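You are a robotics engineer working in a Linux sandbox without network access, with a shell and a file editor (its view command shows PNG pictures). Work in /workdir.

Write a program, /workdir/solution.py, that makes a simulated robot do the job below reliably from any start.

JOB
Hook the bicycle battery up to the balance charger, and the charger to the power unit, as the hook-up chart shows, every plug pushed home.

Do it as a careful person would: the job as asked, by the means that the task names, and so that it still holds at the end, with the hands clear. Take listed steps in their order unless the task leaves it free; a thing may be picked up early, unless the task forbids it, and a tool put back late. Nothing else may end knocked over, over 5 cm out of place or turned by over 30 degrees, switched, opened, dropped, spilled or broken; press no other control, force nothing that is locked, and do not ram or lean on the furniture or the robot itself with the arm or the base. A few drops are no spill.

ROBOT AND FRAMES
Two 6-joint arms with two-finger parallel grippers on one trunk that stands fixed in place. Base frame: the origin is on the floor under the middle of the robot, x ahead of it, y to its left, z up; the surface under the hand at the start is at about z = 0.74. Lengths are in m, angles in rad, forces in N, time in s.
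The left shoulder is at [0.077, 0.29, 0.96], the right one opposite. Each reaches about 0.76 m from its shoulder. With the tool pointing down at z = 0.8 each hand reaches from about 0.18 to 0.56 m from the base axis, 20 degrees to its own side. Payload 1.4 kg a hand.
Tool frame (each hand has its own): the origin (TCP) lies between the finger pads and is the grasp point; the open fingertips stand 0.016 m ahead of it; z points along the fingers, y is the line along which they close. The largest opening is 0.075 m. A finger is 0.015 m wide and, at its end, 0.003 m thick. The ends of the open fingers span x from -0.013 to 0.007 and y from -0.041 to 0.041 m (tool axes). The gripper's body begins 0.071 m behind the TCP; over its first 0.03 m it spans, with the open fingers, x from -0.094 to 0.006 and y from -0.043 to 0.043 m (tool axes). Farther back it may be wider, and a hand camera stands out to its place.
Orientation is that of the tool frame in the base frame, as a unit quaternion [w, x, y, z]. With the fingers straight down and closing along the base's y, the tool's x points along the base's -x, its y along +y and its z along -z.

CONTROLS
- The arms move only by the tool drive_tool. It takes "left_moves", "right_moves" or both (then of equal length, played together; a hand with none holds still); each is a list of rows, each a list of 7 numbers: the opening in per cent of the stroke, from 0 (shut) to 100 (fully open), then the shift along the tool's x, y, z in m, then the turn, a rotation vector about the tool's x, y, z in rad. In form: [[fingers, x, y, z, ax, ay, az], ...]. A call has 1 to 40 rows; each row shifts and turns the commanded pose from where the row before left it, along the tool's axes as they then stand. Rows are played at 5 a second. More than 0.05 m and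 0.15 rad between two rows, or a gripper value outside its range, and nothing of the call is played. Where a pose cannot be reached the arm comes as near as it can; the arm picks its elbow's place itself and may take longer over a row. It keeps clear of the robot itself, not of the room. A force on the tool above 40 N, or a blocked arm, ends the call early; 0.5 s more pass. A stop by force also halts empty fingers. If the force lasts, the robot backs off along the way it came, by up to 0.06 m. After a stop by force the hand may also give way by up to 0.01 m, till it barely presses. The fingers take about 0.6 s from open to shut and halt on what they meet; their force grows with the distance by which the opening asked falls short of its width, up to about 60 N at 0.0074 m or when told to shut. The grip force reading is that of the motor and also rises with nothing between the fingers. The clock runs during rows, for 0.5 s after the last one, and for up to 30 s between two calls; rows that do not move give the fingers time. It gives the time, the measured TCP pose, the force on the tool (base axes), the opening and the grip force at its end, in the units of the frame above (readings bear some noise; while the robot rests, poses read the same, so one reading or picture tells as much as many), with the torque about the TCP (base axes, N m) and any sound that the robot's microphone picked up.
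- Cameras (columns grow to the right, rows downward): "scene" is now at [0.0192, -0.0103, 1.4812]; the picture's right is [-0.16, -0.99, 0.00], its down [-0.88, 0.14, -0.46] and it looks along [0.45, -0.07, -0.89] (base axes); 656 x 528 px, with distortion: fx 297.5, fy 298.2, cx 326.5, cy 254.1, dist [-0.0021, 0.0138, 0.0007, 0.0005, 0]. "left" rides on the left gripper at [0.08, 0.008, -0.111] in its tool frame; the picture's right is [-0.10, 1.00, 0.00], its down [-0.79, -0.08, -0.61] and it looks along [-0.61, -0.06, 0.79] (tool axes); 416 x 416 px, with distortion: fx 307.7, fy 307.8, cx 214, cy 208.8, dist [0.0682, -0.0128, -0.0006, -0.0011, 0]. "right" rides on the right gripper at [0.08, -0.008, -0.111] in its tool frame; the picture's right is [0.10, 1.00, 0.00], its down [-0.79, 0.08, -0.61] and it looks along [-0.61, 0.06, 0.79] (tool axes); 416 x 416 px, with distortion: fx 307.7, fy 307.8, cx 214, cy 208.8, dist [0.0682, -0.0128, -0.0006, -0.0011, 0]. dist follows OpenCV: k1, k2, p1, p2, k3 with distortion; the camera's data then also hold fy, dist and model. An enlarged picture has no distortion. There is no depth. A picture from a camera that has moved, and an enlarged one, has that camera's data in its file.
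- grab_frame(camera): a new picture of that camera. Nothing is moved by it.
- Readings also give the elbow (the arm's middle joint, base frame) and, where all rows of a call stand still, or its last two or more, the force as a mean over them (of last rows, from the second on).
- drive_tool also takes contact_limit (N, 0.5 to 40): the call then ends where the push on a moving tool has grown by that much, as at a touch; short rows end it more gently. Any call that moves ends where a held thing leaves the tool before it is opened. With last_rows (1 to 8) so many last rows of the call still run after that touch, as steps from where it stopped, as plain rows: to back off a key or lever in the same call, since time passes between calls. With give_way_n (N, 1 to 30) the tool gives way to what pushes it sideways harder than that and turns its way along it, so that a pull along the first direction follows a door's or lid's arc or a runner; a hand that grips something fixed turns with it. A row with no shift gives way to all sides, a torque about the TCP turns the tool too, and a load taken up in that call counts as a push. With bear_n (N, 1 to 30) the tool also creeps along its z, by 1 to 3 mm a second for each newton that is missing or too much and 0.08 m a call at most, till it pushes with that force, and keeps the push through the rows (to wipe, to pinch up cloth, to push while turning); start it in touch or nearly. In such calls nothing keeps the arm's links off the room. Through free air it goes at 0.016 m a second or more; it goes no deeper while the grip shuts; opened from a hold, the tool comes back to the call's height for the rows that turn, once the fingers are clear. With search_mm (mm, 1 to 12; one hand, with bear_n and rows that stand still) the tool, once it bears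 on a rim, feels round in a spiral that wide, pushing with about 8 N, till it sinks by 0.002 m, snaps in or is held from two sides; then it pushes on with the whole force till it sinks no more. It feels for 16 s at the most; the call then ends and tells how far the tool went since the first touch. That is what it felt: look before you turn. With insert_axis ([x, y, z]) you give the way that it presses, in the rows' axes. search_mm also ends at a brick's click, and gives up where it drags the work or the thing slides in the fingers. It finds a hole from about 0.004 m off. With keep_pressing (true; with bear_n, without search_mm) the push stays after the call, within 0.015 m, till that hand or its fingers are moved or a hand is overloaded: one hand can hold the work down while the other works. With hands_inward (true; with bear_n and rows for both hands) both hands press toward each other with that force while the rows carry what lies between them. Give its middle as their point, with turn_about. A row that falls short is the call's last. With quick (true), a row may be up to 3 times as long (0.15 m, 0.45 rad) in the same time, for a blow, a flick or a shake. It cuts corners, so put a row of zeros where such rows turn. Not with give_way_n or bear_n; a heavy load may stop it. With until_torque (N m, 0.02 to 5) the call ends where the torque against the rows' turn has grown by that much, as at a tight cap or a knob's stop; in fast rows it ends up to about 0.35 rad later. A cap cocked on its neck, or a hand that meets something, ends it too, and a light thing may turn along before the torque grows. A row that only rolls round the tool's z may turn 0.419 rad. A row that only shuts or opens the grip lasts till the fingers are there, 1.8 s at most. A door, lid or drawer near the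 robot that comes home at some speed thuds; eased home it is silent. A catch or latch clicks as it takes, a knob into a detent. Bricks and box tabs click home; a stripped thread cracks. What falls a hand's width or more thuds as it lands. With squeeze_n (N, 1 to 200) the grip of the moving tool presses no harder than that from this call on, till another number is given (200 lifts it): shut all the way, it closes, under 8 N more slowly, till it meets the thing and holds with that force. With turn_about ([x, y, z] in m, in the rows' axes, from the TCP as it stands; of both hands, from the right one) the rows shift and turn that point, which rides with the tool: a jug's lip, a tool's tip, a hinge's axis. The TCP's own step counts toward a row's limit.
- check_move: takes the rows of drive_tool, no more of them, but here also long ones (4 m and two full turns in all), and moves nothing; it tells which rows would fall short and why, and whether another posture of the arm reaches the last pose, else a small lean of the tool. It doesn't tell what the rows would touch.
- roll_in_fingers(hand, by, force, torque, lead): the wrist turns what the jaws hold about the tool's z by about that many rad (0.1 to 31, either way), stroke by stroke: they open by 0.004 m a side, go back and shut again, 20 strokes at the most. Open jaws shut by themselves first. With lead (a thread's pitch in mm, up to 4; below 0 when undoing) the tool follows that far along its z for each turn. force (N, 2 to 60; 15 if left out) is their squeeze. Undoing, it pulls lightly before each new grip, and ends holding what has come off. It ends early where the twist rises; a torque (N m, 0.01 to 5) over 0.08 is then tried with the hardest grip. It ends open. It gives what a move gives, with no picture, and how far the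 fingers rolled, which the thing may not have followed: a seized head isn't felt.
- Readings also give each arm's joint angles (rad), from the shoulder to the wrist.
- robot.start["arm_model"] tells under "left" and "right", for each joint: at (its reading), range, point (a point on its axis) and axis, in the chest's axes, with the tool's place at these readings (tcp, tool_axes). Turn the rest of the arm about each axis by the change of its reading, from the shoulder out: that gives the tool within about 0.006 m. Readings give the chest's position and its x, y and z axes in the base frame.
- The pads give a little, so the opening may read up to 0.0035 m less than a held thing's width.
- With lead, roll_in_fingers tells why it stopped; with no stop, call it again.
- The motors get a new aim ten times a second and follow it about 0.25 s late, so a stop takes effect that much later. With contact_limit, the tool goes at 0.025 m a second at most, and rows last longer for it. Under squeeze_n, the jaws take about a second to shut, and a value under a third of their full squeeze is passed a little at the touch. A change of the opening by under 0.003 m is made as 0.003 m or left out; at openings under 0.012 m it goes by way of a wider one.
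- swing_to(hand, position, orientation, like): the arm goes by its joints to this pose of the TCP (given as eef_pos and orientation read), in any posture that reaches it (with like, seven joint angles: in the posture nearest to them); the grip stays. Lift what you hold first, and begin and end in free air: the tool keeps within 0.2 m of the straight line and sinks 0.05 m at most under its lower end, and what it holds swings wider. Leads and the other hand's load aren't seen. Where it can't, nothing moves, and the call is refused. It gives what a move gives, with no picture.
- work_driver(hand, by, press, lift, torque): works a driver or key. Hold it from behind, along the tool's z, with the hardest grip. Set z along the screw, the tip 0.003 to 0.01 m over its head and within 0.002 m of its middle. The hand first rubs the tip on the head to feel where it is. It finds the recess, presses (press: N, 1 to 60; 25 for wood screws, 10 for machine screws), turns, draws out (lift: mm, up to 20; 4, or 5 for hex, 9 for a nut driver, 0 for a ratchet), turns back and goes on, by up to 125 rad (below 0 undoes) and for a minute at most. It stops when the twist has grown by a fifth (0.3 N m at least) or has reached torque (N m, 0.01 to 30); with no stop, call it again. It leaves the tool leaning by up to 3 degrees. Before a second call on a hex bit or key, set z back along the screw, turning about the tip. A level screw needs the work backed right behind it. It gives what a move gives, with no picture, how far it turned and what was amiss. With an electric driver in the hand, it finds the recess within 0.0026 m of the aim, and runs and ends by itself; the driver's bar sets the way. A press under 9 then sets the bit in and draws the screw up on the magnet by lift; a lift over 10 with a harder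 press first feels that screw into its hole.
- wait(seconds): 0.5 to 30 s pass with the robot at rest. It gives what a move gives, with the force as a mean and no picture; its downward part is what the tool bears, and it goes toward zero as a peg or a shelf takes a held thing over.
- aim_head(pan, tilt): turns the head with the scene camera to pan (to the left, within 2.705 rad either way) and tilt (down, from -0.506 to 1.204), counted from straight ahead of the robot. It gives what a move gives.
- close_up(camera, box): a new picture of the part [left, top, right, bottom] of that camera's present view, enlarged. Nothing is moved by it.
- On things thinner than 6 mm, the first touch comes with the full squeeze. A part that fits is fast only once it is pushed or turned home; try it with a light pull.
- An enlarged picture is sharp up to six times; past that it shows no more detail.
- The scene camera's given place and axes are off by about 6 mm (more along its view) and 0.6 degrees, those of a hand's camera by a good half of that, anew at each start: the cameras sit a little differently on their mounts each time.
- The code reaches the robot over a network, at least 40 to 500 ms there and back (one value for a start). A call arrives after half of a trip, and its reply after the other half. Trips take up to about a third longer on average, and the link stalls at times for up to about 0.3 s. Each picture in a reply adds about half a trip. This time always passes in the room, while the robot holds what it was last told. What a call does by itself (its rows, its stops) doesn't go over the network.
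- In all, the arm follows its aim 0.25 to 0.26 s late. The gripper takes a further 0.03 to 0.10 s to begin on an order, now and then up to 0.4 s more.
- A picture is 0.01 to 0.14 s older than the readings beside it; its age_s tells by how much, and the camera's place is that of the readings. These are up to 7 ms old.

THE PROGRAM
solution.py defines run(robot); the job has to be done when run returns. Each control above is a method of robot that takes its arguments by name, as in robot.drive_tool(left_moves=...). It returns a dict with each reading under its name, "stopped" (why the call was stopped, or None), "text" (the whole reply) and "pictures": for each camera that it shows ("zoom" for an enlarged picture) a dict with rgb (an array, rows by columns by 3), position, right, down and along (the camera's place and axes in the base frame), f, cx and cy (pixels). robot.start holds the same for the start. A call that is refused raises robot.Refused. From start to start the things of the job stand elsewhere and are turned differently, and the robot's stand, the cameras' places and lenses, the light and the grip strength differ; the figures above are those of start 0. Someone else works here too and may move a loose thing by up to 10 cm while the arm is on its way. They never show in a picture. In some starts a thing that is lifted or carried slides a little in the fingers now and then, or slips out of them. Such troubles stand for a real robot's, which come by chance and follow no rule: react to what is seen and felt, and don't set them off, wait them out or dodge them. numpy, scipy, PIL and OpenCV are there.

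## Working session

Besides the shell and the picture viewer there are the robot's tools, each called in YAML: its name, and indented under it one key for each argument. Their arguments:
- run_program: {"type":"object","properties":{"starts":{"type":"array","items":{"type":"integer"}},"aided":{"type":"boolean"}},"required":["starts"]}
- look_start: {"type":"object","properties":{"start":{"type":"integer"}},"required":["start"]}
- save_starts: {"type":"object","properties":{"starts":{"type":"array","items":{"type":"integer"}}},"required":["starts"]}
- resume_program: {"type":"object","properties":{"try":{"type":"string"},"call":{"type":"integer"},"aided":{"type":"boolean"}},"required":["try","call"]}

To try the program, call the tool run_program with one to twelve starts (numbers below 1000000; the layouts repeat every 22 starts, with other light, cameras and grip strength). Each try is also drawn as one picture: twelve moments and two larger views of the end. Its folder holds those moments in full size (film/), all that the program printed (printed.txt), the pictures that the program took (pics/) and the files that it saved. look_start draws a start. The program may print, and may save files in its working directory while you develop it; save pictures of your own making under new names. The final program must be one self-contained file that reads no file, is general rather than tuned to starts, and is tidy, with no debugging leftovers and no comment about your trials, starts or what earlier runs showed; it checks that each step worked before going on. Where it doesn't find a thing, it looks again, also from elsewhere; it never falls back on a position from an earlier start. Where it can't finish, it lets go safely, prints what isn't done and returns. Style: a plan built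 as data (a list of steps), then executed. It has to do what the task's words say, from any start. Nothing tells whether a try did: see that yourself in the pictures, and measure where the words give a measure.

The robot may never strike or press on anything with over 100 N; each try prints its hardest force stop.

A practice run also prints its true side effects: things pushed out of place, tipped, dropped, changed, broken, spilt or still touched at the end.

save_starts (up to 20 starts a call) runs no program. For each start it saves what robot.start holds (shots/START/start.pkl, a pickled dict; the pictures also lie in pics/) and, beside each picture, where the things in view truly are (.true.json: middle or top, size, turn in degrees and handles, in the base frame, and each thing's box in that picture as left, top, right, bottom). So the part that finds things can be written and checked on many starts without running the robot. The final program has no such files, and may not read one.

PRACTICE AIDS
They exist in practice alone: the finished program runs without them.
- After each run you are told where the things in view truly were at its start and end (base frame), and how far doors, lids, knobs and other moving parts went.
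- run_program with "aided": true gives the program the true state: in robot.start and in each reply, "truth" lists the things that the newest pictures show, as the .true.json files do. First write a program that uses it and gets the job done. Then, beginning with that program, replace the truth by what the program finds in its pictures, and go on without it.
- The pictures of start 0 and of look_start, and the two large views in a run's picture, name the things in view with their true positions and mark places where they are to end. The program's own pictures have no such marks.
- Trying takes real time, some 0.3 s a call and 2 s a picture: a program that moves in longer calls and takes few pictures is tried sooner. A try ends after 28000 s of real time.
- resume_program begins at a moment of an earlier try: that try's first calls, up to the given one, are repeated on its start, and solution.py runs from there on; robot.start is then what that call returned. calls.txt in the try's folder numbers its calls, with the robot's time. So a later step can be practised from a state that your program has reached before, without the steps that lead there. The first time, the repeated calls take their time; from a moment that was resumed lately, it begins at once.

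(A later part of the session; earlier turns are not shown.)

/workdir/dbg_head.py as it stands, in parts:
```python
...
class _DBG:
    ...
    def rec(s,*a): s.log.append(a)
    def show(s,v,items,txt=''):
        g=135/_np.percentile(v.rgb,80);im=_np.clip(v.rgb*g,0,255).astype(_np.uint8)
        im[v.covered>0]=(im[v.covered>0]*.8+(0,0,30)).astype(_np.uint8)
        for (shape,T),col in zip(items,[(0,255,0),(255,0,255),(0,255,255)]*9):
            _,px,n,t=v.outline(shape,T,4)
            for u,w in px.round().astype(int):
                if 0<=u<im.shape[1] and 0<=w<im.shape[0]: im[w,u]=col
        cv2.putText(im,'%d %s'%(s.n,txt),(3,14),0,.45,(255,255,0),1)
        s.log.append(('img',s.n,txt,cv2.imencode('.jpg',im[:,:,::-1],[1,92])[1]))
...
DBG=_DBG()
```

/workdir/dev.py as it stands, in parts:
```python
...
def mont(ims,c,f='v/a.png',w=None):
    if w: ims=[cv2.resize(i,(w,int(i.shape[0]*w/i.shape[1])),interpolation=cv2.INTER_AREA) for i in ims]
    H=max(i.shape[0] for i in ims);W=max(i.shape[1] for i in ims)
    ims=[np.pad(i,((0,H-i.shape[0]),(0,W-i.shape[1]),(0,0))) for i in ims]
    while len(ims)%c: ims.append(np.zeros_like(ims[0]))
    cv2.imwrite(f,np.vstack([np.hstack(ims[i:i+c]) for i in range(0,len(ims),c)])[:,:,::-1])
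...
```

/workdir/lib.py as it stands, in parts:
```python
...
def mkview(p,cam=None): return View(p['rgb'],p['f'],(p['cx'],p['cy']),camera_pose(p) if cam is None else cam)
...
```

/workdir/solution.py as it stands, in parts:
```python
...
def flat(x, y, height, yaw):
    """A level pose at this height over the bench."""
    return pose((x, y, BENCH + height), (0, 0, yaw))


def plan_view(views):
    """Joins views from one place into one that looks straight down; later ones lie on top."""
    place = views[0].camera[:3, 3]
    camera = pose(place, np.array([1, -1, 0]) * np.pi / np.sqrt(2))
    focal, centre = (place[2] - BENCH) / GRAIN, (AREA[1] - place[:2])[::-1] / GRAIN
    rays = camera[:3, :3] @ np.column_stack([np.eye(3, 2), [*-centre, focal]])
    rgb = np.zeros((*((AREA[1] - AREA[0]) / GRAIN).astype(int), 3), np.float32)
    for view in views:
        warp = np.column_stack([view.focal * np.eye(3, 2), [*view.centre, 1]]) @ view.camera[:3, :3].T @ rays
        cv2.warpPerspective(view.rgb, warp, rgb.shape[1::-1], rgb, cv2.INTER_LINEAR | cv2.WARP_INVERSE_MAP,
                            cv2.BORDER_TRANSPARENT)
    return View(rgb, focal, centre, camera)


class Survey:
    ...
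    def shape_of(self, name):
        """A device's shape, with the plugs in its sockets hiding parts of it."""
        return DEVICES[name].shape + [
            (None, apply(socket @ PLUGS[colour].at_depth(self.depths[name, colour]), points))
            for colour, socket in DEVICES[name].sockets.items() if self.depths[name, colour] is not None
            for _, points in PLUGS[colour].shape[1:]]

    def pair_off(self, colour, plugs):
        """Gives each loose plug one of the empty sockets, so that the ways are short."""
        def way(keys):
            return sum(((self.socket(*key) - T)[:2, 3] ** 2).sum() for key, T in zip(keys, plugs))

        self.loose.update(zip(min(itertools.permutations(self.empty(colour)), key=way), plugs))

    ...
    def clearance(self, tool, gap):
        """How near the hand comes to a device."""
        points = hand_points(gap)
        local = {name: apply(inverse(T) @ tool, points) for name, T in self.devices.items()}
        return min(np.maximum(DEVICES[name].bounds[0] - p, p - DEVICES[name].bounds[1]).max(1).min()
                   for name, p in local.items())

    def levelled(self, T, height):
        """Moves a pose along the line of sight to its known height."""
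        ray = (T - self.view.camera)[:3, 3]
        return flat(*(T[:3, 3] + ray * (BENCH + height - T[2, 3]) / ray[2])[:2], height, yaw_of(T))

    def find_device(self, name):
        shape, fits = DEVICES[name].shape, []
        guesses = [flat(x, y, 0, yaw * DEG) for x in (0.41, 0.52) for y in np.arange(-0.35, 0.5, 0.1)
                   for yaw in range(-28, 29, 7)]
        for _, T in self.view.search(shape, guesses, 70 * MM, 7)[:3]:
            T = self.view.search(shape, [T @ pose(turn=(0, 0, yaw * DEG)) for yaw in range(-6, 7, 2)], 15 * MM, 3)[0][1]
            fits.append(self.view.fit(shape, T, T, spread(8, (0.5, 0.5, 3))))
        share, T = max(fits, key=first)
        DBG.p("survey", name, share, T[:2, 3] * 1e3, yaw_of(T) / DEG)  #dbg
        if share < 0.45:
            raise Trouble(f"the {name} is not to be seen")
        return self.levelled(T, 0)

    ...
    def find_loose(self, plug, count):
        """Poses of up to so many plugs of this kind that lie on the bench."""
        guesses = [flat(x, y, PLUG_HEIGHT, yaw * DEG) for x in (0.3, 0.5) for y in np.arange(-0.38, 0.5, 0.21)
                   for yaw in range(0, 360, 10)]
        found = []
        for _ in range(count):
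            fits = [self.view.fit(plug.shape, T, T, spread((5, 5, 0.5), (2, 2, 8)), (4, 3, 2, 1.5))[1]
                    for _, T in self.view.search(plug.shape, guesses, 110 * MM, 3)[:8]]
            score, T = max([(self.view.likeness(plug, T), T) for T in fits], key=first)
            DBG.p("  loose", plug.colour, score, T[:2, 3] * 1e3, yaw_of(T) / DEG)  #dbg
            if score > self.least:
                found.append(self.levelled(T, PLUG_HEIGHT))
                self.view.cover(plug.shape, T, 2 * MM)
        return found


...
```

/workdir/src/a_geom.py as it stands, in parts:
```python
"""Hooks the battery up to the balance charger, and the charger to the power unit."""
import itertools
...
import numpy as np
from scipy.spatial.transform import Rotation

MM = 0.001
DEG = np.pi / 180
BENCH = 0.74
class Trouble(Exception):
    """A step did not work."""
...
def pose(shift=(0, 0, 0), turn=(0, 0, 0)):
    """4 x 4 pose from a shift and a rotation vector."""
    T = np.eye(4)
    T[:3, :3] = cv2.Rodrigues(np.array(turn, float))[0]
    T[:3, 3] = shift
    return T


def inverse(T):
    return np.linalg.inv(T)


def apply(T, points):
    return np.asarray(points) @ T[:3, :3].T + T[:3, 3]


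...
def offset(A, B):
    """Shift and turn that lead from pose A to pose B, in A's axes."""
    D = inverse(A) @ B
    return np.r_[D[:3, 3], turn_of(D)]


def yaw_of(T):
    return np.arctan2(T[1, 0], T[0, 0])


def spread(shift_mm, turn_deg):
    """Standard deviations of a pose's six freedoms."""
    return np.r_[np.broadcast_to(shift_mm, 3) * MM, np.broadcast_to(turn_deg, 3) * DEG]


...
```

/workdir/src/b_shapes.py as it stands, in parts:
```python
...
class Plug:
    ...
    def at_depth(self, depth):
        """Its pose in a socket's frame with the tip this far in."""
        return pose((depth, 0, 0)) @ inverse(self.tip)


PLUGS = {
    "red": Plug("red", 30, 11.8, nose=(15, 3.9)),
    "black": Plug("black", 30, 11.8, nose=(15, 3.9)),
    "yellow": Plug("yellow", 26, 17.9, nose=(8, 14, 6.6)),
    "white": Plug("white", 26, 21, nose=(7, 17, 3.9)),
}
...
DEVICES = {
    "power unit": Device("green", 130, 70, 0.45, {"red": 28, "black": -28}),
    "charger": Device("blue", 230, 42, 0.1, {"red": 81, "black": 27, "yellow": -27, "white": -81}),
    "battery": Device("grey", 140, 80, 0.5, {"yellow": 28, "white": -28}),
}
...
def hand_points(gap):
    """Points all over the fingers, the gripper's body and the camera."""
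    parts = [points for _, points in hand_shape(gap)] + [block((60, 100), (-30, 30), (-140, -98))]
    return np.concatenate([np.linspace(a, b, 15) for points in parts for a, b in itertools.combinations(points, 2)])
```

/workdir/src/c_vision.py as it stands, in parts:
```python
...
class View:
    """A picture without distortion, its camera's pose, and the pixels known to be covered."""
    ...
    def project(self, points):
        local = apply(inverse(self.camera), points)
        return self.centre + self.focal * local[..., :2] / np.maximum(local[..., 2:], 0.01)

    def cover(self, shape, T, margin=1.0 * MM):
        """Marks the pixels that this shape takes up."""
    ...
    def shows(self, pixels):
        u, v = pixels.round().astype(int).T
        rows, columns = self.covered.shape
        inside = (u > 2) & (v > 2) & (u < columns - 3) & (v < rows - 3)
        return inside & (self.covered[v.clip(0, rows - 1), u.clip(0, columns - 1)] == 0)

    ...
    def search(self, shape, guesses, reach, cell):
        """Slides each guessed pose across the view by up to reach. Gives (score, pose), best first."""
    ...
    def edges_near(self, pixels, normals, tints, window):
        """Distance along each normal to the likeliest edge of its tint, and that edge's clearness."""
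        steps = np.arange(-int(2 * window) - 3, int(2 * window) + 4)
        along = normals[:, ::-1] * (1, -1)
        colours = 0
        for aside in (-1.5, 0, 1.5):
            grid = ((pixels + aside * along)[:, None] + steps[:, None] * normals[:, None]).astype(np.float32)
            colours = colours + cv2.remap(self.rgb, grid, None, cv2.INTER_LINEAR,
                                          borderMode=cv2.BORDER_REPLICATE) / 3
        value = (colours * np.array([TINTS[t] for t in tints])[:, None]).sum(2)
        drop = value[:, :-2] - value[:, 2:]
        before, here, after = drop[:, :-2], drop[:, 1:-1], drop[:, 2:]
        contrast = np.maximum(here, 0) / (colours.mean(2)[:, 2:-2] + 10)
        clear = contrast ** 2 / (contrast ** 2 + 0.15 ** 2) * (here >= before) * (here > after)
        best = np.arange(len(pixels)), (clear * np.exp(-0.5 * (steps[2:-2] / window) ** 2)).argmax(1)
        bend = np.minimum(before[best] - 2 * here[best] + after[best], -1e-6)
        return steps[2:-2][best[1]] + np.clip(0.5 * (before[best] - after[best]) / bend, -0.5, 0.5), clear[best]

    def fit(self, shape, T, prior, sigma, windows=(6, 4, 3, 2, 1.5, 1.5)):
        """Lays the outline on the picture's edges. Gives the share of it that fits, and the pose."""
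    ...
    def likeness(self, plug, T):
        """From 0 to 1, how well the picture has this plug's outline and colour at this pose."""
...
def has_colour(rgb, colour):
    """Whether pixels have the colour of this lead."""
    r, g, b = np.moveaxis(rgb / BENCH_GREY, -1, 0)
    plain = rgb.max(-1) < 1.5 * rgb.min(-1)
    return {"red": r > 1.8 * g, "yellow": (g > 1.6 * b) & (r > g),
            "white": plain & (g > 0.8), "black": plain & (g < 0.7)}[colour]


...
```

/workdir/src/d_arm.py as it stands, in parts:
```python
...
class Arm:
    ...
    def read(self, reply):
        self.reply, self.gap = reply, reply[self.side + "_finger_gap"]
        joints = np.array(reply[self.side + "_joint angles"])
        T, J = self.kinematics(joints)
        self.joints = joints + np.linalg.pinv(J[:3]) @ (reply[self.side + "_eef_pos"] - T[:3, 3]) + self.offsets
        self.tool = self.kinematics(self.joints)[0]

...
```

View /workdir/v/a.png

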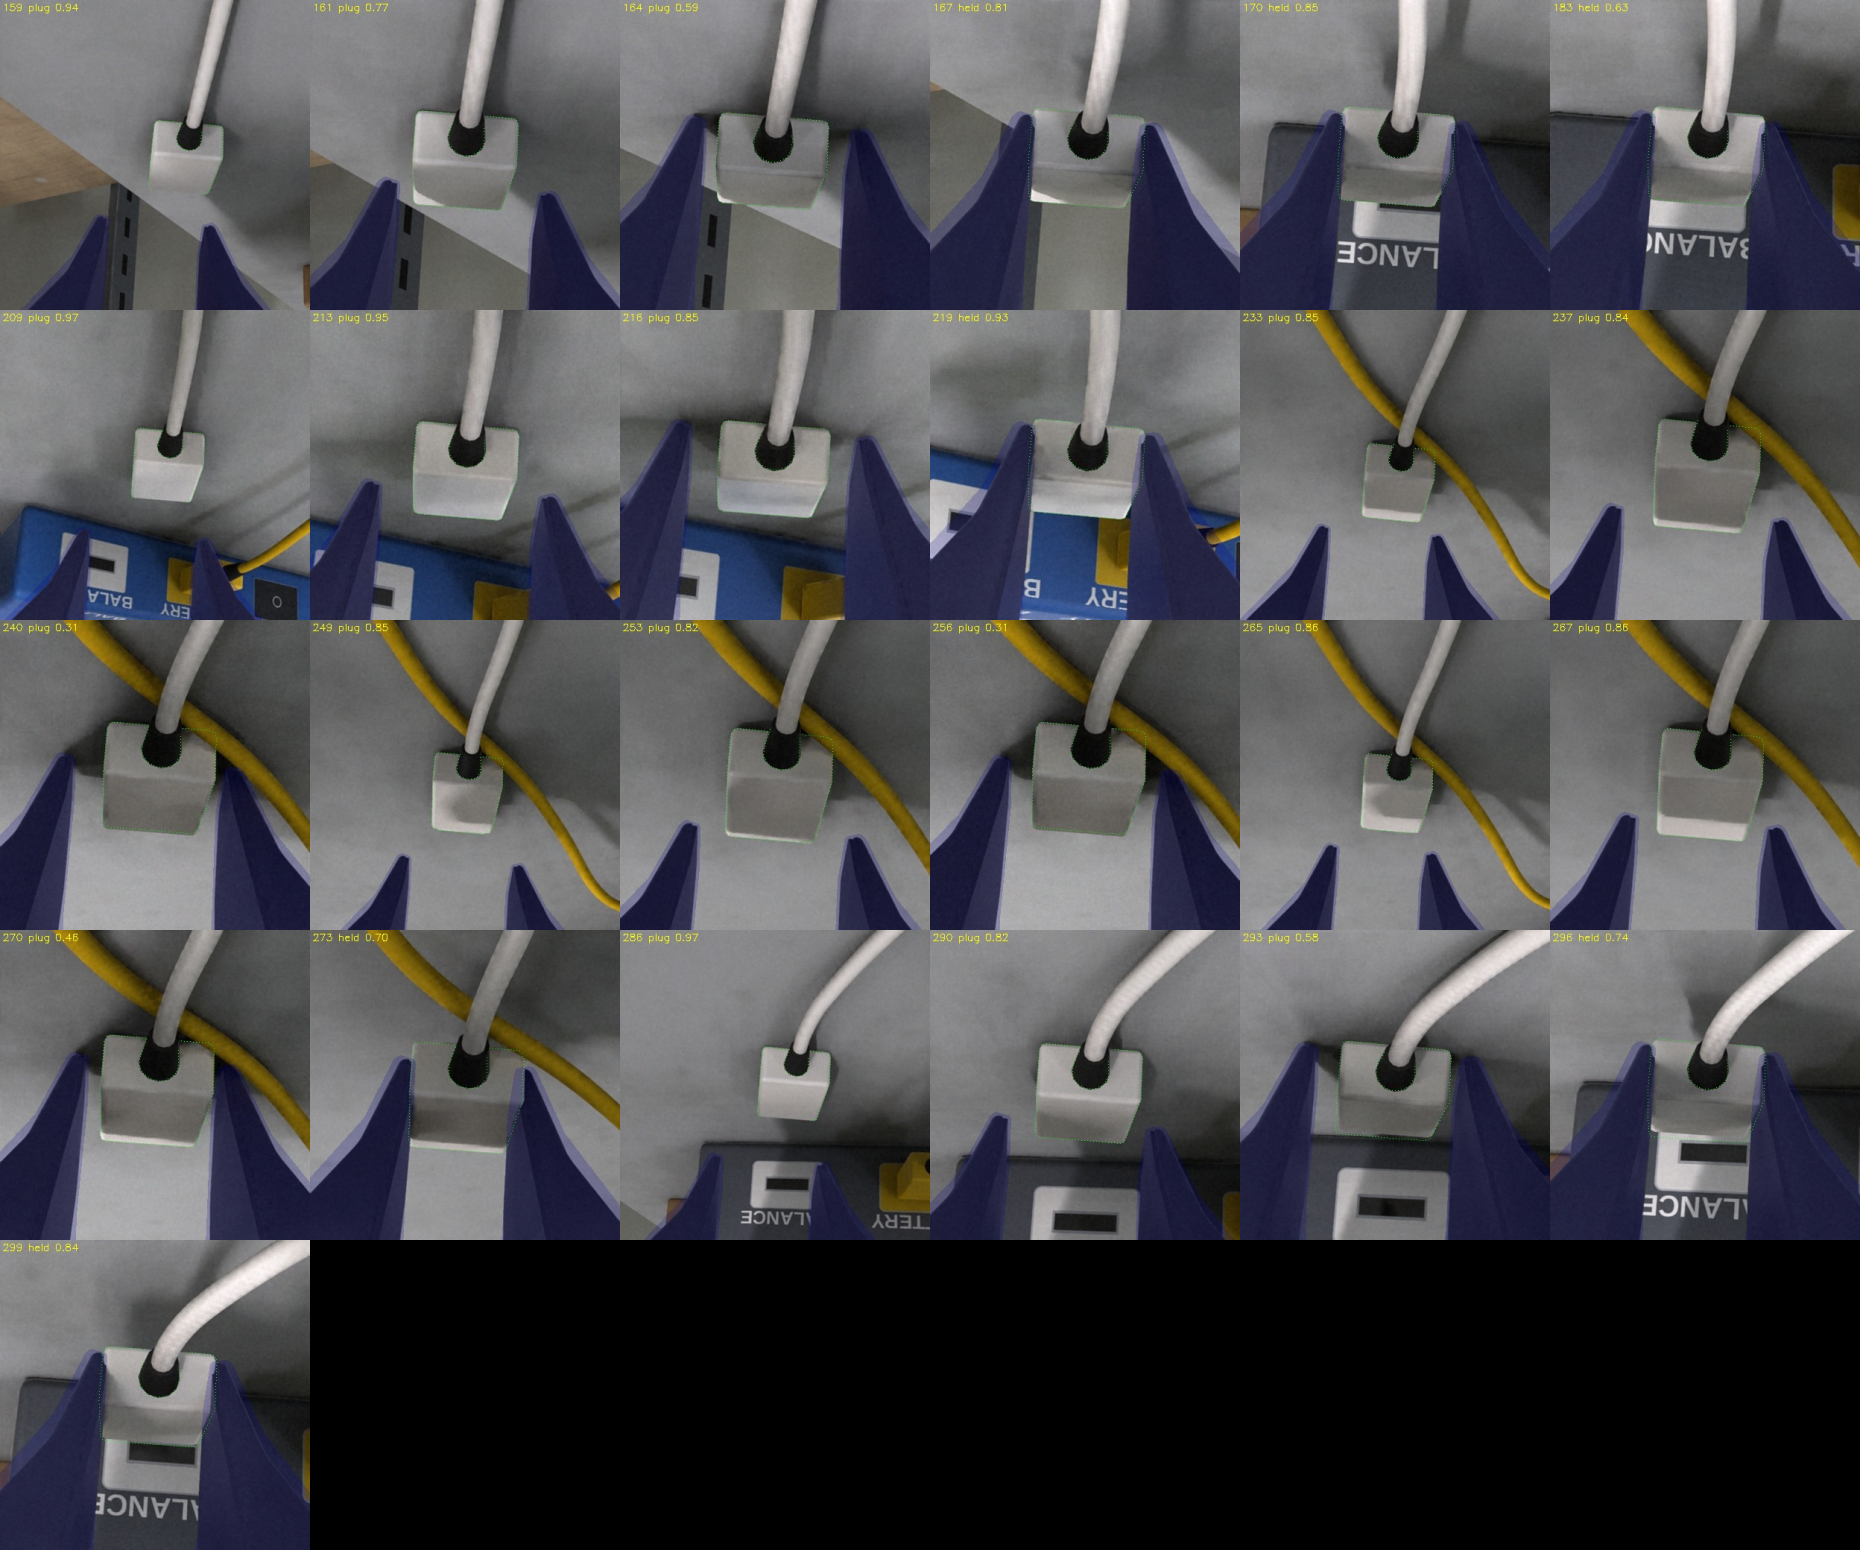

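```bash
cd /workdir && python3 - <<'E'
import re
def sub(f,a,b):
    s=open(f).read(); assert s.count(a)==1,(f,a,s.count(a)); open(f,'w').write(s.replace(a,b))
sub('src/a_geom.py','from scipy.spatial.transform','from scipy import sparse\nfrom scipy.sparse.csgraph import dijkstra\nfrom scipy.spatial.transform')
sub('src/c_vision.py','''        before, here, after = drop''','''        drop = np.maximum(drop, -0.6 * drop * (tints == "white")[:, None])      # white may lie in shadow
        before, here, after = drop''')
E
cat > src/f_survey.py <<'E'


# ---------------------------------------------------------------- survey of the bench

PLUG_HEIGHT = 6 * MM
LEAD_LENGTH = 0.35
AREA = np.array([(0.15, -0.50), (0.78, 0.58)])
GRAIN = 0.7 * MM


def flat(x, y, height, yaw):
    """A level pose at this height over the bench."""
    return pose((x, y, BENCH + height), (0, 0, yaw))


def plan_view(views):
    """Joins views from one place into one that looks straight down; later ones lie on top."""
    place = views[0].camera[:3, 3]
    camera = pose(place, np.array([1, -1, 0]) * np.pi / np.sqrt(2))
    focal, centre = (place[2] - BENCH) / GRAIN, (AREA[1] - place[:2])[::-1] / GRAIN
    rays = camera[:3, :3] @ np.column_stack([np.eye(3, 2), [*-centre, focal]])
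    rgb = np.zeros((*((AREA[1] - AREA[0]) / GRAIN).astype(int), 3), np.float32)
    for view in views:
        warp = np.column_stack([view.focal * np.eye(3, 2), [*view.centre, 1]]) @ view.camera[:3, :3].T @ rays
        cv2.warpPerspective(view.rgb, warp, rgb.shape[1::-1], rgb, cv2.INTER_LINEAR | cv2.WARP_INVERSE_MAP,
                            cv2.BORDER_TRANSPARENT)
    return View(rgb, focal, centre, camera)


def bow(A, B):
    """Points along the bow that a lead takes between plugs at these two poses."""
    t = np.linspace(0, 1, 120)[:, None]
    weights = np.hstack([(1 - t) ** 3, 3 * t * (1 - t) ** 2, 3 * t ** 2 * (1 - t), t ** 3])
    for reach in np.arange(0.03, 0.3, 0.01):
        handle = np.array([(-9 * MM, 0, 0), (-reach, 0, 0)])
        points = weights @ np.vstack([apply(A, handle), apply(B, handle[::-1])])
        if np.linalg.norm(np.diff(points, axis=0), axis=1).sum() > LEAD_LENGTH:
            break
    return points


def room(points, plug, T, stretch=(-18 * MM, 28 * MM)):
    """How far these points stay from a stretch of a plug that lies at this pose."""
    x, y, _ = apply(inverse(T), points).T
    return np.hypot(x - x.clip(*stretch), np.maximum(abs(y) - plug.width / 2, 0)).min(initial=1.0)


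class Survey:
    """What the head's camera shows. Sockets, and the plugs meant for them, go by (device, colour)."""

    def __init__(self, views, least, earlier):
        self.view, self.least = plan_view(views), least
        self.devices, self.depths, self.plugs = {}, {}, {}
        for name in ("charger", "power unit", "battery"):
            self.find_device(name, [earlier.devices[name]] if earlier else [])
        behind = self.view.project(apply(self.devices["charger"], (0.11, 0, 0)))[1]
        self.view.covered[:max(int(behind), 0)] = 1
        for colour, plug in PLUGS.items():
            empty = [key for key in self.ends(colour) if key not in self.depths]
            self.pair_off(empty, self.find_loose(plug, len(empty)))
        self.loose = {key: T for key, T in self.plugs.items() if key not in self.depths}
        self.leads = {colour: self.trace(colour) for colour in PLUGS}
        DBG.show(self.view, [(self.shape_of(n), T) for n, T in self.devices.items()] + [(PLUGS[c].shape, T) for (_, c), T in self.plugs.items()], "survey", self.leads.values())  #dbg

    @staticmethod
    def ends(colour):
        return [(name, colour) for name, device in DEVICES.items() if colour in device.sockets]

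    def socket(self, key):
        return self.devices[key[0]] @ DEVICES[key[0]].sockets[key[1]]

    def home(self, key):
        """The pose of the plug when it is home."""
        return self.socket(key) @ PLUGS[key[1]].at_depth(PLUGS[key[1]].nose)

    def is_home(self, key):
        return self.depths.get(key, 0) > PLUGS[key[1]].nose - 2 * MM

    def shape_of(self, name):
        """A device's shape, with the plugs in its sockets hiding parts of it."""
        return DEVICES[name].shape + [
            (None, apply(socket @ PLUGS[colour].at_depth(self.depths[name, colour]), points))
            for colour, socket in DEVICES[name].sockets.items() if (name, colour) in self.depths
            for _, points in PLUGS[colour].shape[1:]]

    def other_leads(self, colour):
        return np.vstack([points for other, points in self.leads.items() if other != colour])

    def lead_after(self, key, T):
        """How a lead will lie once this plug of it is at a new pose."""
        twin, = set(self.ends(key[1])) - {key}
        return bow(T, self.plugs.get(twin, self.home(twin)))

    def buried_by(self, key, T):
        """The loose plugs that a lead will lie on, or close beside, once this plug of it is at a new pose."""
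        lead = self.lead_after(key, T)
        return [other for other, place in self.loose.items() if other != key
                and room(lead[:30] if other[1] == key[1] else lead, PLUGS[other[1]], place) < 14 * MM]

    def clearance(self, tool, gap):
        """How near the hand comes to a device."""
        points = hand_points(gap)
        local = {name: apply(inverse(T) @ tool, points) for name, T in self.devices.items()}
        return min(np.maximum(DEVICES[name].bounds[0] - p, p - DEVICES[name].bounds[1]).max(1).min()
                   for name, p in local.items())

    def on_level(self, pixels, height):
        """The points at this height over the bench that these pixels show."""
        depth = self.view.camera[2, 3] - BENCH - height
        return apply(self.view.camera, np.insert((pixels - self.view.centre) / self.view.focal, 2, 1, -1) * depth)

    def levelled(self, T, height):
        """Moves a pose along the line of sight to its known height."""
        return flat(*self.on_level(self.view.project(T[:3, 3]), height)[:2], height, yaw_of(T))

    def find_device(self, name, hints):
        """Finds a device and the plugs in its sockets."""
        view, shape = self.view, DEVICES[name].shape
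        guesses = [flat(x, y, 0, yaw * DEG) for x in (0.41, 0.52) for y in np.arange(-0.35, 0.5, 0.1)
                   for yaw in range(-28, 29, 7)]
        fits = [view.fit(shape, T, T, spread(8, (0.5, 0.5, 3))) for T in hints]
        for T in hints + [T for _, T in view.search(shape, guesses, 70 * MM, 7)[:5]]:
            T = view.search(shape, [T @ pose(turn=(0, 0, yaw * DEG)) for yaw in range(-8, 9, 2)], 20 * MM, 3)[0][1]
            fits.append(view.fit(shape, T, T, spread(8, (0.5, 0.5, 3))))
        DBG.p("fits", name, np.array([(s, T[1, 3]) for s, T in fits]).ravel())  #dbg
        T = max(fits, key=first)[1]
        for _ in range(2):
            share, T = view.fit(self.shape_of(name), T, T, spread(3, (0.5, 0.5, 1)), (3, 2, 1.5))
            self.devices[name] = self.levelled(T, 0)
            for colour in DEVICES[name].sockets:
                self.find_seated((name, colour))
        DBG.p("survey", name, share, T[:2, 3] * 1e3, yaw_of(T) / DEG, {k[1]: round(d * 1e3, 1) for k, d in self.depths.items() if k[0] == name})  #dbg
        if share < 0.45:
            raise Trouble(f"the {name} is not to be seen")
        view.cover(self.shape_of(name), T)

    def find_seated(self, key):
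        """Notes how deep a plug sits in this socket, if there is one."""
        plug, socket = PLUGS[key[1]], self.socket(key)
        guesses = [socket @ plug.at_depth(depth) for depth in np.arange(plug.nose, 0, -3 * MM)]
        fits = [self.view.fit(plug.shape, T, T, spread((3, 1, 0.1), (0.1, 0.1, 2)), (3, 2, 1.5))[1] for T in guesses]
        score, T = max([(self.view.likeness(plug, T), T) for T in fits], key=first)
        DBG.p("  socket", plug.colour, score, offset(socket, T @ plug.tip)[:2] * 1e3) if score > .25 else 0  #dbg
        if score > 0.45:
            self.plugs[key], self.depths[key] = T, offset(socket, T @ plug.tip)[0]

    def find_loose(self, plug, count):
        """Poses of up to so many plugs of this kind that lie on the bench."""
        guesses = [flat(x, y, PLUG_HEIGHT, yaw * DEG) for x in (0.3, 0.5) for y in np.arange(-0.38, 0.5, 0.21)
                   for yaw in range(0, 360, 10)]
        found = []
        for _ in range(count):
            fits = [self.view.fit(plug.shape, T, T, spread((5, 5, 0.5), (2, 2, 8)), (4, 3, 2, 1.5))[1]
                    for _, T in self.view.search(plug.shape, guesses, 110 * MM, 3)[:8]]
            score, T = max([(self.view.likeness(plug, T), T) for T in fits], key=first)
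            DBG.p("  loose", plug.colour, score, T[:2, 3] * 1e3, yaw_of(T) / DEG)  #dbg
            if score > self.least:
                found.append(self.levelled(T, PLUG_HEIGHT))
                self.view.cover(plug.shape, T, 2 * MM)
        return found

    def pair_off(self, empty, plugs):
        """Gives each loose plug one of the empty sockets, so that the ways are short."""
        def way(keys):
            return sum(((self.socket(key) - T)[:2, 3] ** 2).sum() for key, T in zip(keys, plugs))

        self.plugs.update(zip(min(itertools.permutations(empty), key=way), plugs))

    def trace(self, colour):
        """Points on a lead's plugs, and along the path between them that keeps best to its colour."""
        ends = [self.plugs[key] for key in self.ends(colour) if key in self.plugs]
        points = [np.empty((0, 3))] + [apply(T, PLUGS[colour].core * (1.5, 1.2, 1)) for T in ends]
        if len(ends) == 2:
            rgb = self.view.rgb[::3, ::3]
            light = rgb.mean(2) / (cv2.medianBlur(rgb.mean(2).clip(0, 255).astype(np.uint8), 15) + 1.0)
            marks = {"red": has_colour(rgb, "red"), "yellow": has_colour(rgb, "yellow")}
            plain = ~marks["red"] & ~marks["yellow"]
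            marks.update(white=plain & (light > 1.15), black=plain & (light < 0.62))
            cost = np.select([marks[colour], np.any(list(marks.values()), 0)], [1, 10], 60)
            index = np.arange(cost.size).reshape(cost.shape)
            a = np.tile(index[:-1, 1:-1].ravel(), 4)
            b = np.ravel([index[:-1, 2:], index[1:, :-2], index[1:, 1:-1], index[1:, 2:]])
            weights = (cost.flat[a] + cost.flat[b]) * np.repeat([1, 1.41, 1, 1.41], len(a) // 4)
            rears = self.view.project([apply(T, (-17 * MM, 0, 0)) for T in ends]) / 3
            start, *path = np.ravel_multi_index(rears.round().astype(int).T[::-1], cost.shape, mode="clip")
            before = dijkstra(sparse.csr_matrix((weights, (a, b)), (cost.size, cost.size)), False, start, True)[1]
            while before[path[-1]] >= 0:
                path.append(before[path[-1]])
            points.append(self.on_level(3 * np.transpose(np.unravel_index(path, cost.shape))[:, ::-1], 9 * MM))
        return np.vstack(points)
E
python3 - <<'E'
f='/workdir/dbg_head.py';s=open(f).read()
s=s.replace("def show(s,v,items,txt=''):","def show(s,v,items,txt='',curves=()):").replace("        cv2.putText(im,'%d %s'","""        for c,col in zip(curves,[(255,255,0),(0,255,255),(255,0,0),(0,0,255)]*9):
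            for p in v.project(c)[::3].round().astype(int): cv2.circle(im,tuple(map(int,p)),2,col,-1)
        cv2.putText(im,'%d %s'""")
open(f,'w').write(s)
E
cat >> lib.py <<'E'
import json
def loadpic(run,n,kind='zoom'):
    p=json.load(open(f'/workdir/runs/{run}/pics/{n:03d}_{kind}.json'));p['rgb']=cv2.imread(f'/workdir/runs/{run}/pics/{n:03d}_{kind}.png')[:,:,::-1];return p
def surveys(run):
    """yields (call, views) for each survey of a run"""
    L=pickle.load(open(f'/workdir/runs/{run}/log.pkl','rb'))
    if run.startswith('007'):
        P=[e[2] for e in L if e[0]=='pic' and e[1]=='scene'];pv=plan_view([mkview(p) for p in P]);u,w=pv.project((.4,.05,.74)).astype(int)
        g=120/np.median(pv.rgb[w-170:w+170,u-210:u+210].reshape(-1,3),0)
        yield 0,[mkview({**p,'rgb':p['rgb']*g}) for p in P];return
    E=[e for e in L if e[0]=='pic' and e[2]['camera']=='scene'];i=0
    while i<len(E):
        if 'box' not in E[i][2]:
            g=120/np.median(mkview(loadpic(run,E[i+1][1])).rgb.reshape(-1,3),0);i+=2;continue
        P=[loadpic(run,e[1]) for e in E[i:i+4]];i+=4
        yield E[i-1][1],[mkview({**p,'rgb':p['rgb']*g}) for p in P]
E
cat > t2.py <<'E'
"""python3 t2.py run[:call,call] ...  offline survey"""
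import lib
from lib import *
import time
exec(open('dbg_head.py').read());lib.DBG=DBG;ims=[]
for arg in sys.argv[1:]:
    run,_,calls=arg.partition(':');S=None
    for n,views in surveys(run):
        if calls and str(n) not in calls.split(','): continue
        DBG.lines=[];DBG.log=[];t0=time.time()
        try: S=Survey(views,.62,None)
        except Trouble as t: print(run,n,t,DBG.lines[-12:]);continue
        print(run,n,'%.1fs'%(time.time()-t0),' '.join((l.split()[2][0].upper()+l.split()[3][0]+l.split()[4]) for l in DBG.lines if 'socket' in l or 'loose' in l),[round(np.linalg.norm(np.diff(p[len(PLUGS[c].core)*2:][::6],axis=0),axis=1).sum()*1e3) for c,p in S.leads.items()])
        for l in DBG.lines:
            if 'battery' in l: print('    ',l[6:])
        im=cv2.imdecode(DBG.log[-1][3],1)[:,:,::-1].copy()
        for c in PLUGS:
            if all(k in S.plugs for k in S.ends(c)): cv2.polylines(im,[S.view.project(bow(*[S.plugs[k] for k in S.ends(c)])).astype(np.int32)],False,(0,255,0),1)
        ims.append(im[250:,250:1450])
mont(ims[:15],3,w=640)
E
python3 t2.py 015_start0:156,206,230,327 015_start1:144,190,197,265,272,362,488 007_start3 007_start4 007_start6 007_start10
```

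```text
Traceback (most recent call last):
  File "/workdir/t2.py", line 8, in <module>
    for n,views in surveys(run):
                   ~~~~~~~^^^^^
  File "/workdir/lib.py", line 41, in surveys
    g=120/np.median(mkview(loadpic(run,E[i+1][1])).rgb.reshape(-1,3),0);i+=2;continue
                           ~~~~~~~^^^^^^^^^^^^^^^
  File "/workdir/lib.py", line 30, in loadpic
    p=json.load(open(f'/workdir/runs/{run}/pics/{n:03d}_{kind}.json'));p['rgb']=cv2.imread(f'/workdir/runs/{run}/pics/{n:03d}_{kind}.png')[:,:,::-1];return p
                ~~~~^^^^^^^^^^^^^^^^^^^^^^^^^^^^^^^^^^^^^^^^^^^^^^^^^
FileNotFoundError: [Errno 2] No such file or directory: '/workdir/runs/015_start0/pics/005_zoom.json'
```

View /workdir/v/a.png

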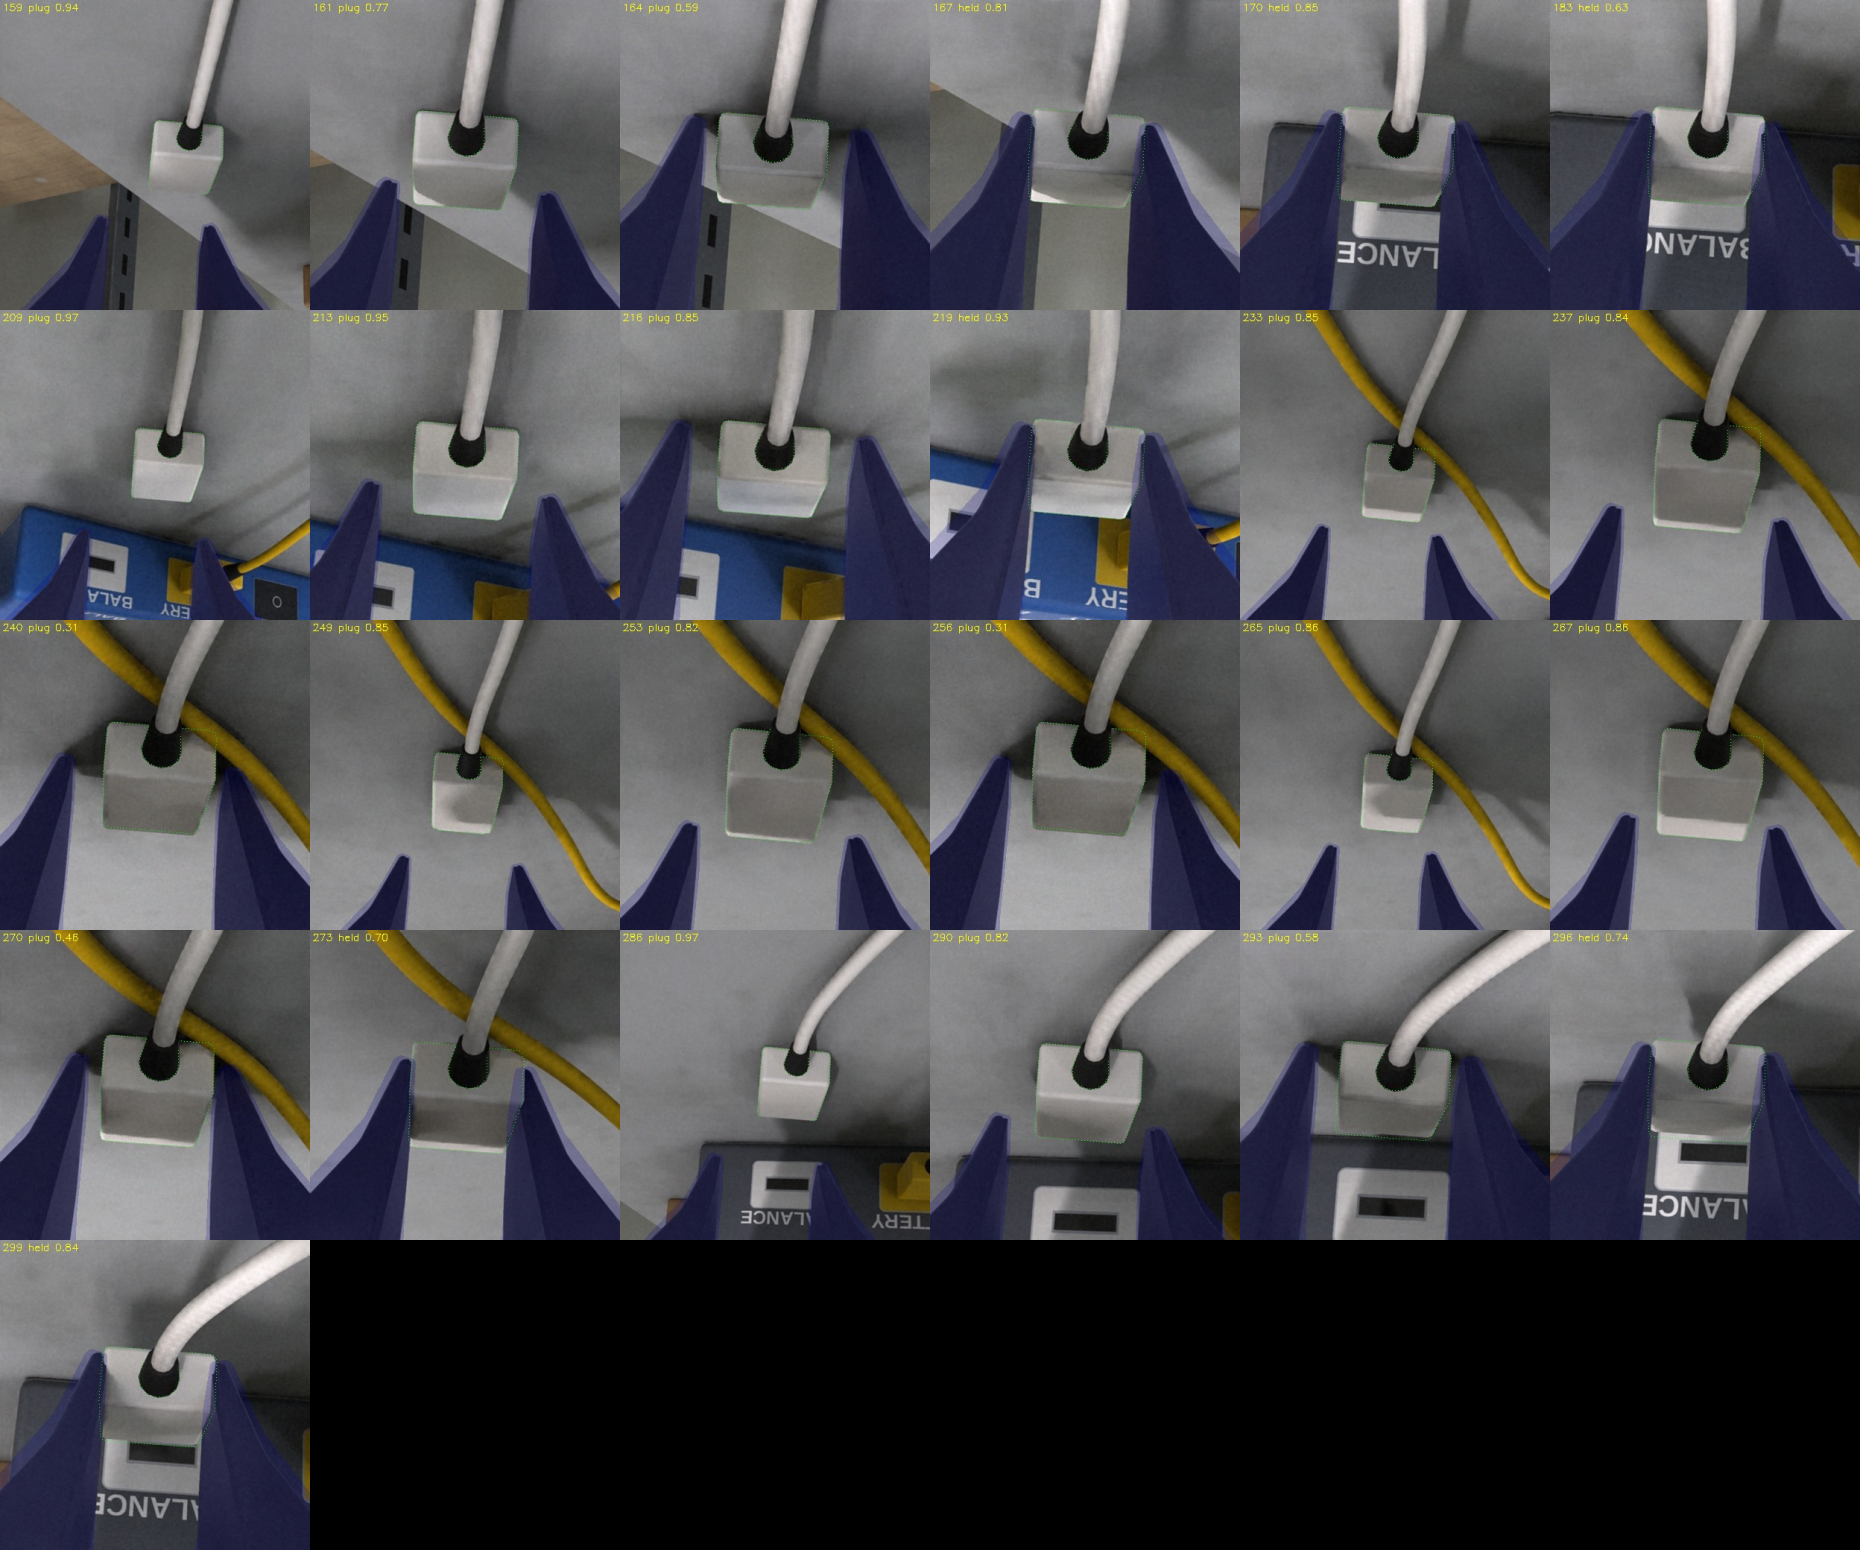

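```bash
cd /workdir && rm v/a.png; sed -i 's/{n:03d}/{n+1:03d}/g' lib.py && python3 t2.py 015_start0:156,206,230,327 015_start1:144,190,197,265,272,362,488 007_start3 007_start4 007_start6 007_start10
```

```text
Traceback (most recent call last):
  File "/workdir/t2.py", line 8, in <module>
    for n,views in surveys(run):
                   ~~~~~~~^^^^^
  File "/workdir/lib.py", line 42, in surveys
    P=[loadpic(run,e[1]) for e in E[i:i+4]];i+=4
       ~~~~~~~^^^^^^^^^^
  File "/workdir/lib.py", line 30, in loadpic
    p=json.load(open(f'/workdir/runs/{run}/pics/{n+1:03d}_{kind}.json'));p['rgb']=cv2.imread(f'/workdir/runs/{run}/pics/{n+1:03d}_{kind}.png')[:,:,::-1];return p
                ~~~~^^^^^^^^^^^^^^^^^^^^^^^^^^^^^^^^^^^^^^^^^^^^^^^^^^^
FileNotFoundError: [Errno 2] No such file or directory: '/workdir/runs/015_start0/pics/028_zoom.json'
```

View /workdir/v/a.png

```text
The path /workdir/v/a.png does not exist. Please provide a valid path.
```

```bash
cd /workdir && ls runs/015_start0/pics | grep png | tr '\n' ' ' | cut -c1-900; echo; head -32 runs/015_start0/calls.txt | tr '\n' ';'; grep -c -E 'close_up|grab' runs/015_start0/calls.txt
```

```text
000_left.png 000_right.png 000_scene.png 005_scene.png 006_zoom.png 007_zoom.png 008_zoom.png 009_zoom.png 010_zoom.png 013_zoom.png 015_zoom.png 020_zoom.png 022_zoom.png 025_zoom.png 027_zoom.png 031_zoom.png 032_zoom.png 033_zoom.png 034_zoom.png 038_zoom.png 041_zoom.png 044_zoom.png 048_zoom.png 050_zoom.png 051_zoom.png 054_zoom.png 058_zoom.png 063_zoom.png 065_zoom.png 068_zoom.png 071_zoom.png 073_zoom.png 076_zoom.png 078_zoom.png 085_zoom.png 086_zoom.png 087_zoom.png 088_zoom.png 092_zoom.png 095_zoom.png 098_zoom.png 101_zoom.png 110_zoom.png 111_zoom.png 112_zoom.png 113_zoom.png 117_zoom.png 120_zoom.png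 124_zoom.png 127_zoom.png 129_zoom.png 130_zoom.png 133_zoom.png 137_zoom.png 140_zoom.png 143_zoom.png 145_zoom.png 147_zoom.png 153_zoom.png 154_zoom.png 155_zoom.png 156_zoom.png 160_zoom.png 164_zoom.png 168_zoom.png 171_zoom.png 179_zoom.png 180_zoom.png 181_zoom.png 

1 3.8 s drive_tool;2 6.6 s drive_tool;3 7.8 s aim_head;4 7.9 s grab_frame;5 8.0 s close_up;6 8.1 s close_up;7 8.2 s close_up;8 8.3 s close_up;9 8.4 s close_up;10 19.3 s drive_tool;11 19.3 s close_up;12 21.2 s drive_tool;13 21.3 s close_up;14 23.2 s drive_tool;15 27.0 s drive_tool;16 30.2 s drive_tool;17 30.2 s close_up;18 31.8 s drive_tool;19 31.8 s close_up;20 33.5 s drive_tool;21 33.6 s close_up;22 35.5 s drive_tool;23 35.6 s close_up;24 37.7 s drive_tool;25 40.7 s drive_tool;26 40.8 s close_up;27 40.9 s close_up;28 41.0 s close_up;29 41.1 s close_up;30 48.2 s check_move;31 51.8 s drive_tool;32 51.9 s close_up;172
```

```bash
cd /workdir && python3 - <<'E'
s=open('lib.py').read()
a=s.index('def loadpic');b=s.index('def surveys')
s=s[:a]+'''import functools
@functools.lru_cache
def picmap(run):
    calls=[int(l.split()[0]) for l in open(f'/workdir/runs/{run}/calls.txt') if 'close_up' in l or 'grab_frame' in l]
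    files=sorted([f for f in glob.glob(f'/workdir/runs/{run}/pics/*.png') if '/000_' not in f],key=lambda f:int(f.split('/')[-1].split('_')[0]))
    return dict(zip(calls,files))
def loadpic(run,n):
    f=picmap(run)[n];p=json.load(open(f[:-3]+'json'));p['rgb']=cv2.imread(f)[:,:,::-1];return p
'''+s[b:]
open('lib.py','w').write(s)
E
python3 t2.py 015_start0:156,206,230,327 015_start1:144,190,197,265,272,362,488 007_start3 007_start4 007_start6 007_start10
```

```text
015_start0 156 7.5s Sy0.74 Sy0.74 Sy0.67 Sy0.67 Lr0.99 Lr0.97 Lb0.92 Lb0.89 Lw1.00 Lw0.99 [332, 329, 361, 347]
     fits battery [ 0.74 -0.24  0.75 -0.24  0.75 -0.24  0.75 -0.24  0.27  0.21]
     survey battery 0.84 [ 496.6  -236.64] -4.22 {'yellow': np.float64(8.9)}
015_start0 206 7.1s Sy0.73 Sy0.73 Sy0.67 Sw0.80 Sy0.67 Sw0.80 Lr0.99 Lr0.97 Lb0.92 Lb0.90 Lw1.00 [332, 329, 350, 350]
     fits battery [ 0.61 -0.24  0.6  -0.24  0.6  -0.24  0.28  0.21  0.26  0.21]
     survey battery 0.80 [ 501.32 -243.29] 0.09 {'yellow': np.float64(8.7), 'white': np.float64(7.6)}
015_start0 230 7.6s Sy0.73 Sy0.73 Sy0.67 Sy0.67 Lr0.99 Lr0.85 Lb0.93 Lb0.77 Lw0.94 Lw0.76 [332, 329, 354, 339]
     fits battery [ 0.76 -0.24  0.76 -0.24  0.76 -0.24  0.27  0.21  0.27  0.21]
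     survey battery 0.86 [ 501.05 -243.1 ] 0.11 {'yellow': np.float64(8.2)}
015_start0 327 7.4s Sy0.74 Sy0.74 Sy0.72 Sw0.33 Sy0.72 Sw0.34 Lr0.99 Lr0.82 Lb0.85 Lb0.65 Lw0.82 Lw0.77 [337, 334, 355, 342]
     fits battery [ 0.73 -0.23  0.73 -0.23  0.73 -0.23  0.73 -0.23  0.73 -0.23]
     survey battery 0.83 [ 478.04 -234.82] -8.65 {'yellow': np.float64(7.7)}
015_start1 144 6.6s Sy0.77 Sw0.85 Sy0.77 Sw0.85 Sw0.83 Sw0.83 Lr1.00 Lr0.98 Lb0.95 Lb0.89 Ly0.71 [329, 329, 350, 355]
     fits battery [ 0.73 -0.24  0.73 -0.24  0.    0.21  0.09  0.21  0.04  0.21]
     survey battery 0.85 [ 515.76 -238.72] 1.92 {'white': np.float64(7.3)}
015_start1 190 6.7s Sy0.77 Sy0.77 Sy0.75 Sw0.80 Sy0.75 Sw0.80 Lr0.99 Lr0.98 Lb0.92 Lb0.95 Lw0.83 [329, 329, 365, 351]
     fits battery [ 0.61 -0.24  0.01  0.21  0.61 -0.24  0.01  0.21  0.    0.21]
     survey battery 0.80 [ 518.1  -235.94] 0.04 {'yellow': np.float64(8.2), 'white': np.float64(6.9)}
015_start1 197 6.1s Sy0.75 Sy0.75 Sy0.74 Sw0.85 Sy0.74 Sw0.85 Lr1.00 Lr0.99 Lb0.95 Lb0.91 Lw0.81 [328, 330, 363, 347]
     fits battery [ 0.61 -0.23  0.61 -0.23  0.61 -0.23  0.01  0.22  0.    0.21]
     survey battery 0.81 [ 519.55 -232.7 ] -0.02 {'yellow': np.float64(8.2), 'white': np.float64(6.8)}
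015_start1 265 5.7s Sb0.53 Sy0.76 Sb0.53 Sy0.76 Sy0.74 Sw0.83 Sy0.74 Sw0.83 Lr0.98 Lr0.97 Lb0.89 Lw0.82 [328, 346, 365, 350]
     fits battery [ 0.62 -0.24  0.01  0.21  0.62 -0.24  0.01  0.22  0.    0.21]
     survey battery 0.82 [ 517.94 -235.83] 0.02 {'yellow': np.float64(8.3), 'white': np.float64(6.9)}
015_start1 272 5.6s Sb0.53 Sy0.76 Sb0.53 Sy0.76 Sy0.74 Sw0.85 Sy0.74 Sw0.85 Lr1.00 Lr0.99 Lb0.95 Lw0.81 [328, 345, 363, 349]
     fits battery [ 0.61 -0.23  0.61 -0.23  0.61 -0.23  0.02  0.22  0.11  0.21]
     survey battery 0.81 [ 519.44 -232.74] -0.00 {'yellow': np.float64(8.2), 'white': np.float64(6.8)}
015_start1 362 5.4s Sr0.69 Sb0.50 Sy0.76 Sr0.69 Sb0.50 Sy0.76 Sy0.74 Sw0.83 Sy0.74 Sw0.83 Lr1.00 Lb0.95 Lw0.81 [340, 344, 363, 349]
     fits battery [ 0.61 -0.23  0.61 -0.23  0.61 -0.23  0.18  0.21  0.24  0.21]
     survey battery 0.82 [ 519.63 -232.83] -0.02 {'yellow': np.float64(8.2), 'white': np.float64(6.8)}
015_start1 488 4.1s Sr0.68 Sb0.53 Sy0.76 Sw0.83 Sr0.68 Sb0.53 Sy0.76 Sw0.83 Sr0.64 Sb0.48 Sr0.64 Sb0.48 Sy0.76 Sw0.83 Sy0.76 Sw0.83 [354, 349, 363, 355]
     fits battery [ 0.61 -0.24  0.61 -0.24  0.07  0.21  0.61 -0.24  0.14  0.21]
     survey battery 0.82 [ 518.13 -235.95] 0.00 {'yellow': np.float64(8.2), 'white': np.float64(6.8)}
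007_start3 0 8.5s Lr1.00 Lr0.99 Lb0.94 Lb0.85 Ly1.00 Ly1.00 Lw1.00 Lw0.88 [176, 196, 338, 149]
     fits battery [ 0.78 -0.18  0.78 -0.18  0.78 -0.18  0.04  0.32  0.37  0.11]
     survey battery 0.78 [ 505.41 -177.22] 1.40 {}
007_start4 0 7.8s Lr1.00 Lr1.00 Lb0.99 Lb0.90 Ly1.00 Ly0.82 Lw1.00 Lw1.00 [335, 336, 343, 126]
     fits battery [ 0.88 -0.29  0.87 -0.29  0.87 -0.29  0.87 -0.29  0.87 -0.29]
     survey battery 0.88 [ 495.42 -287.03] -9.39 {}
007_start6 0 7.3s Lr1.00 Lr1.00 Lb1.00 Lb0.95 Ly1.00 Ly1.00 Lw1.00 Lw1.00 [338, 339, 347, 353]
     fits battery [ 0.82 -0.21  0.82 -0.21  0.82 -0.21  0.82 -0.21  0.82 -0.21]
     survey battery 0.82 [ 539.07 -206.86] -6.82 {}
007_start10 0 6.6s Lr0.99 Lr0.98 Lb0.96 Lb0.96 Ly1.00 Ly1.00 Lw0.95 Lw0.97 [112, 328, 330, 98]
     fits battery [ 0.78 -0.23  0.33  0.01  0.33  0.01  0.28  0.21  0.78 -0.23]
     survey battery 0.78 [ 447.91 -233.38] -1.98 {}
```

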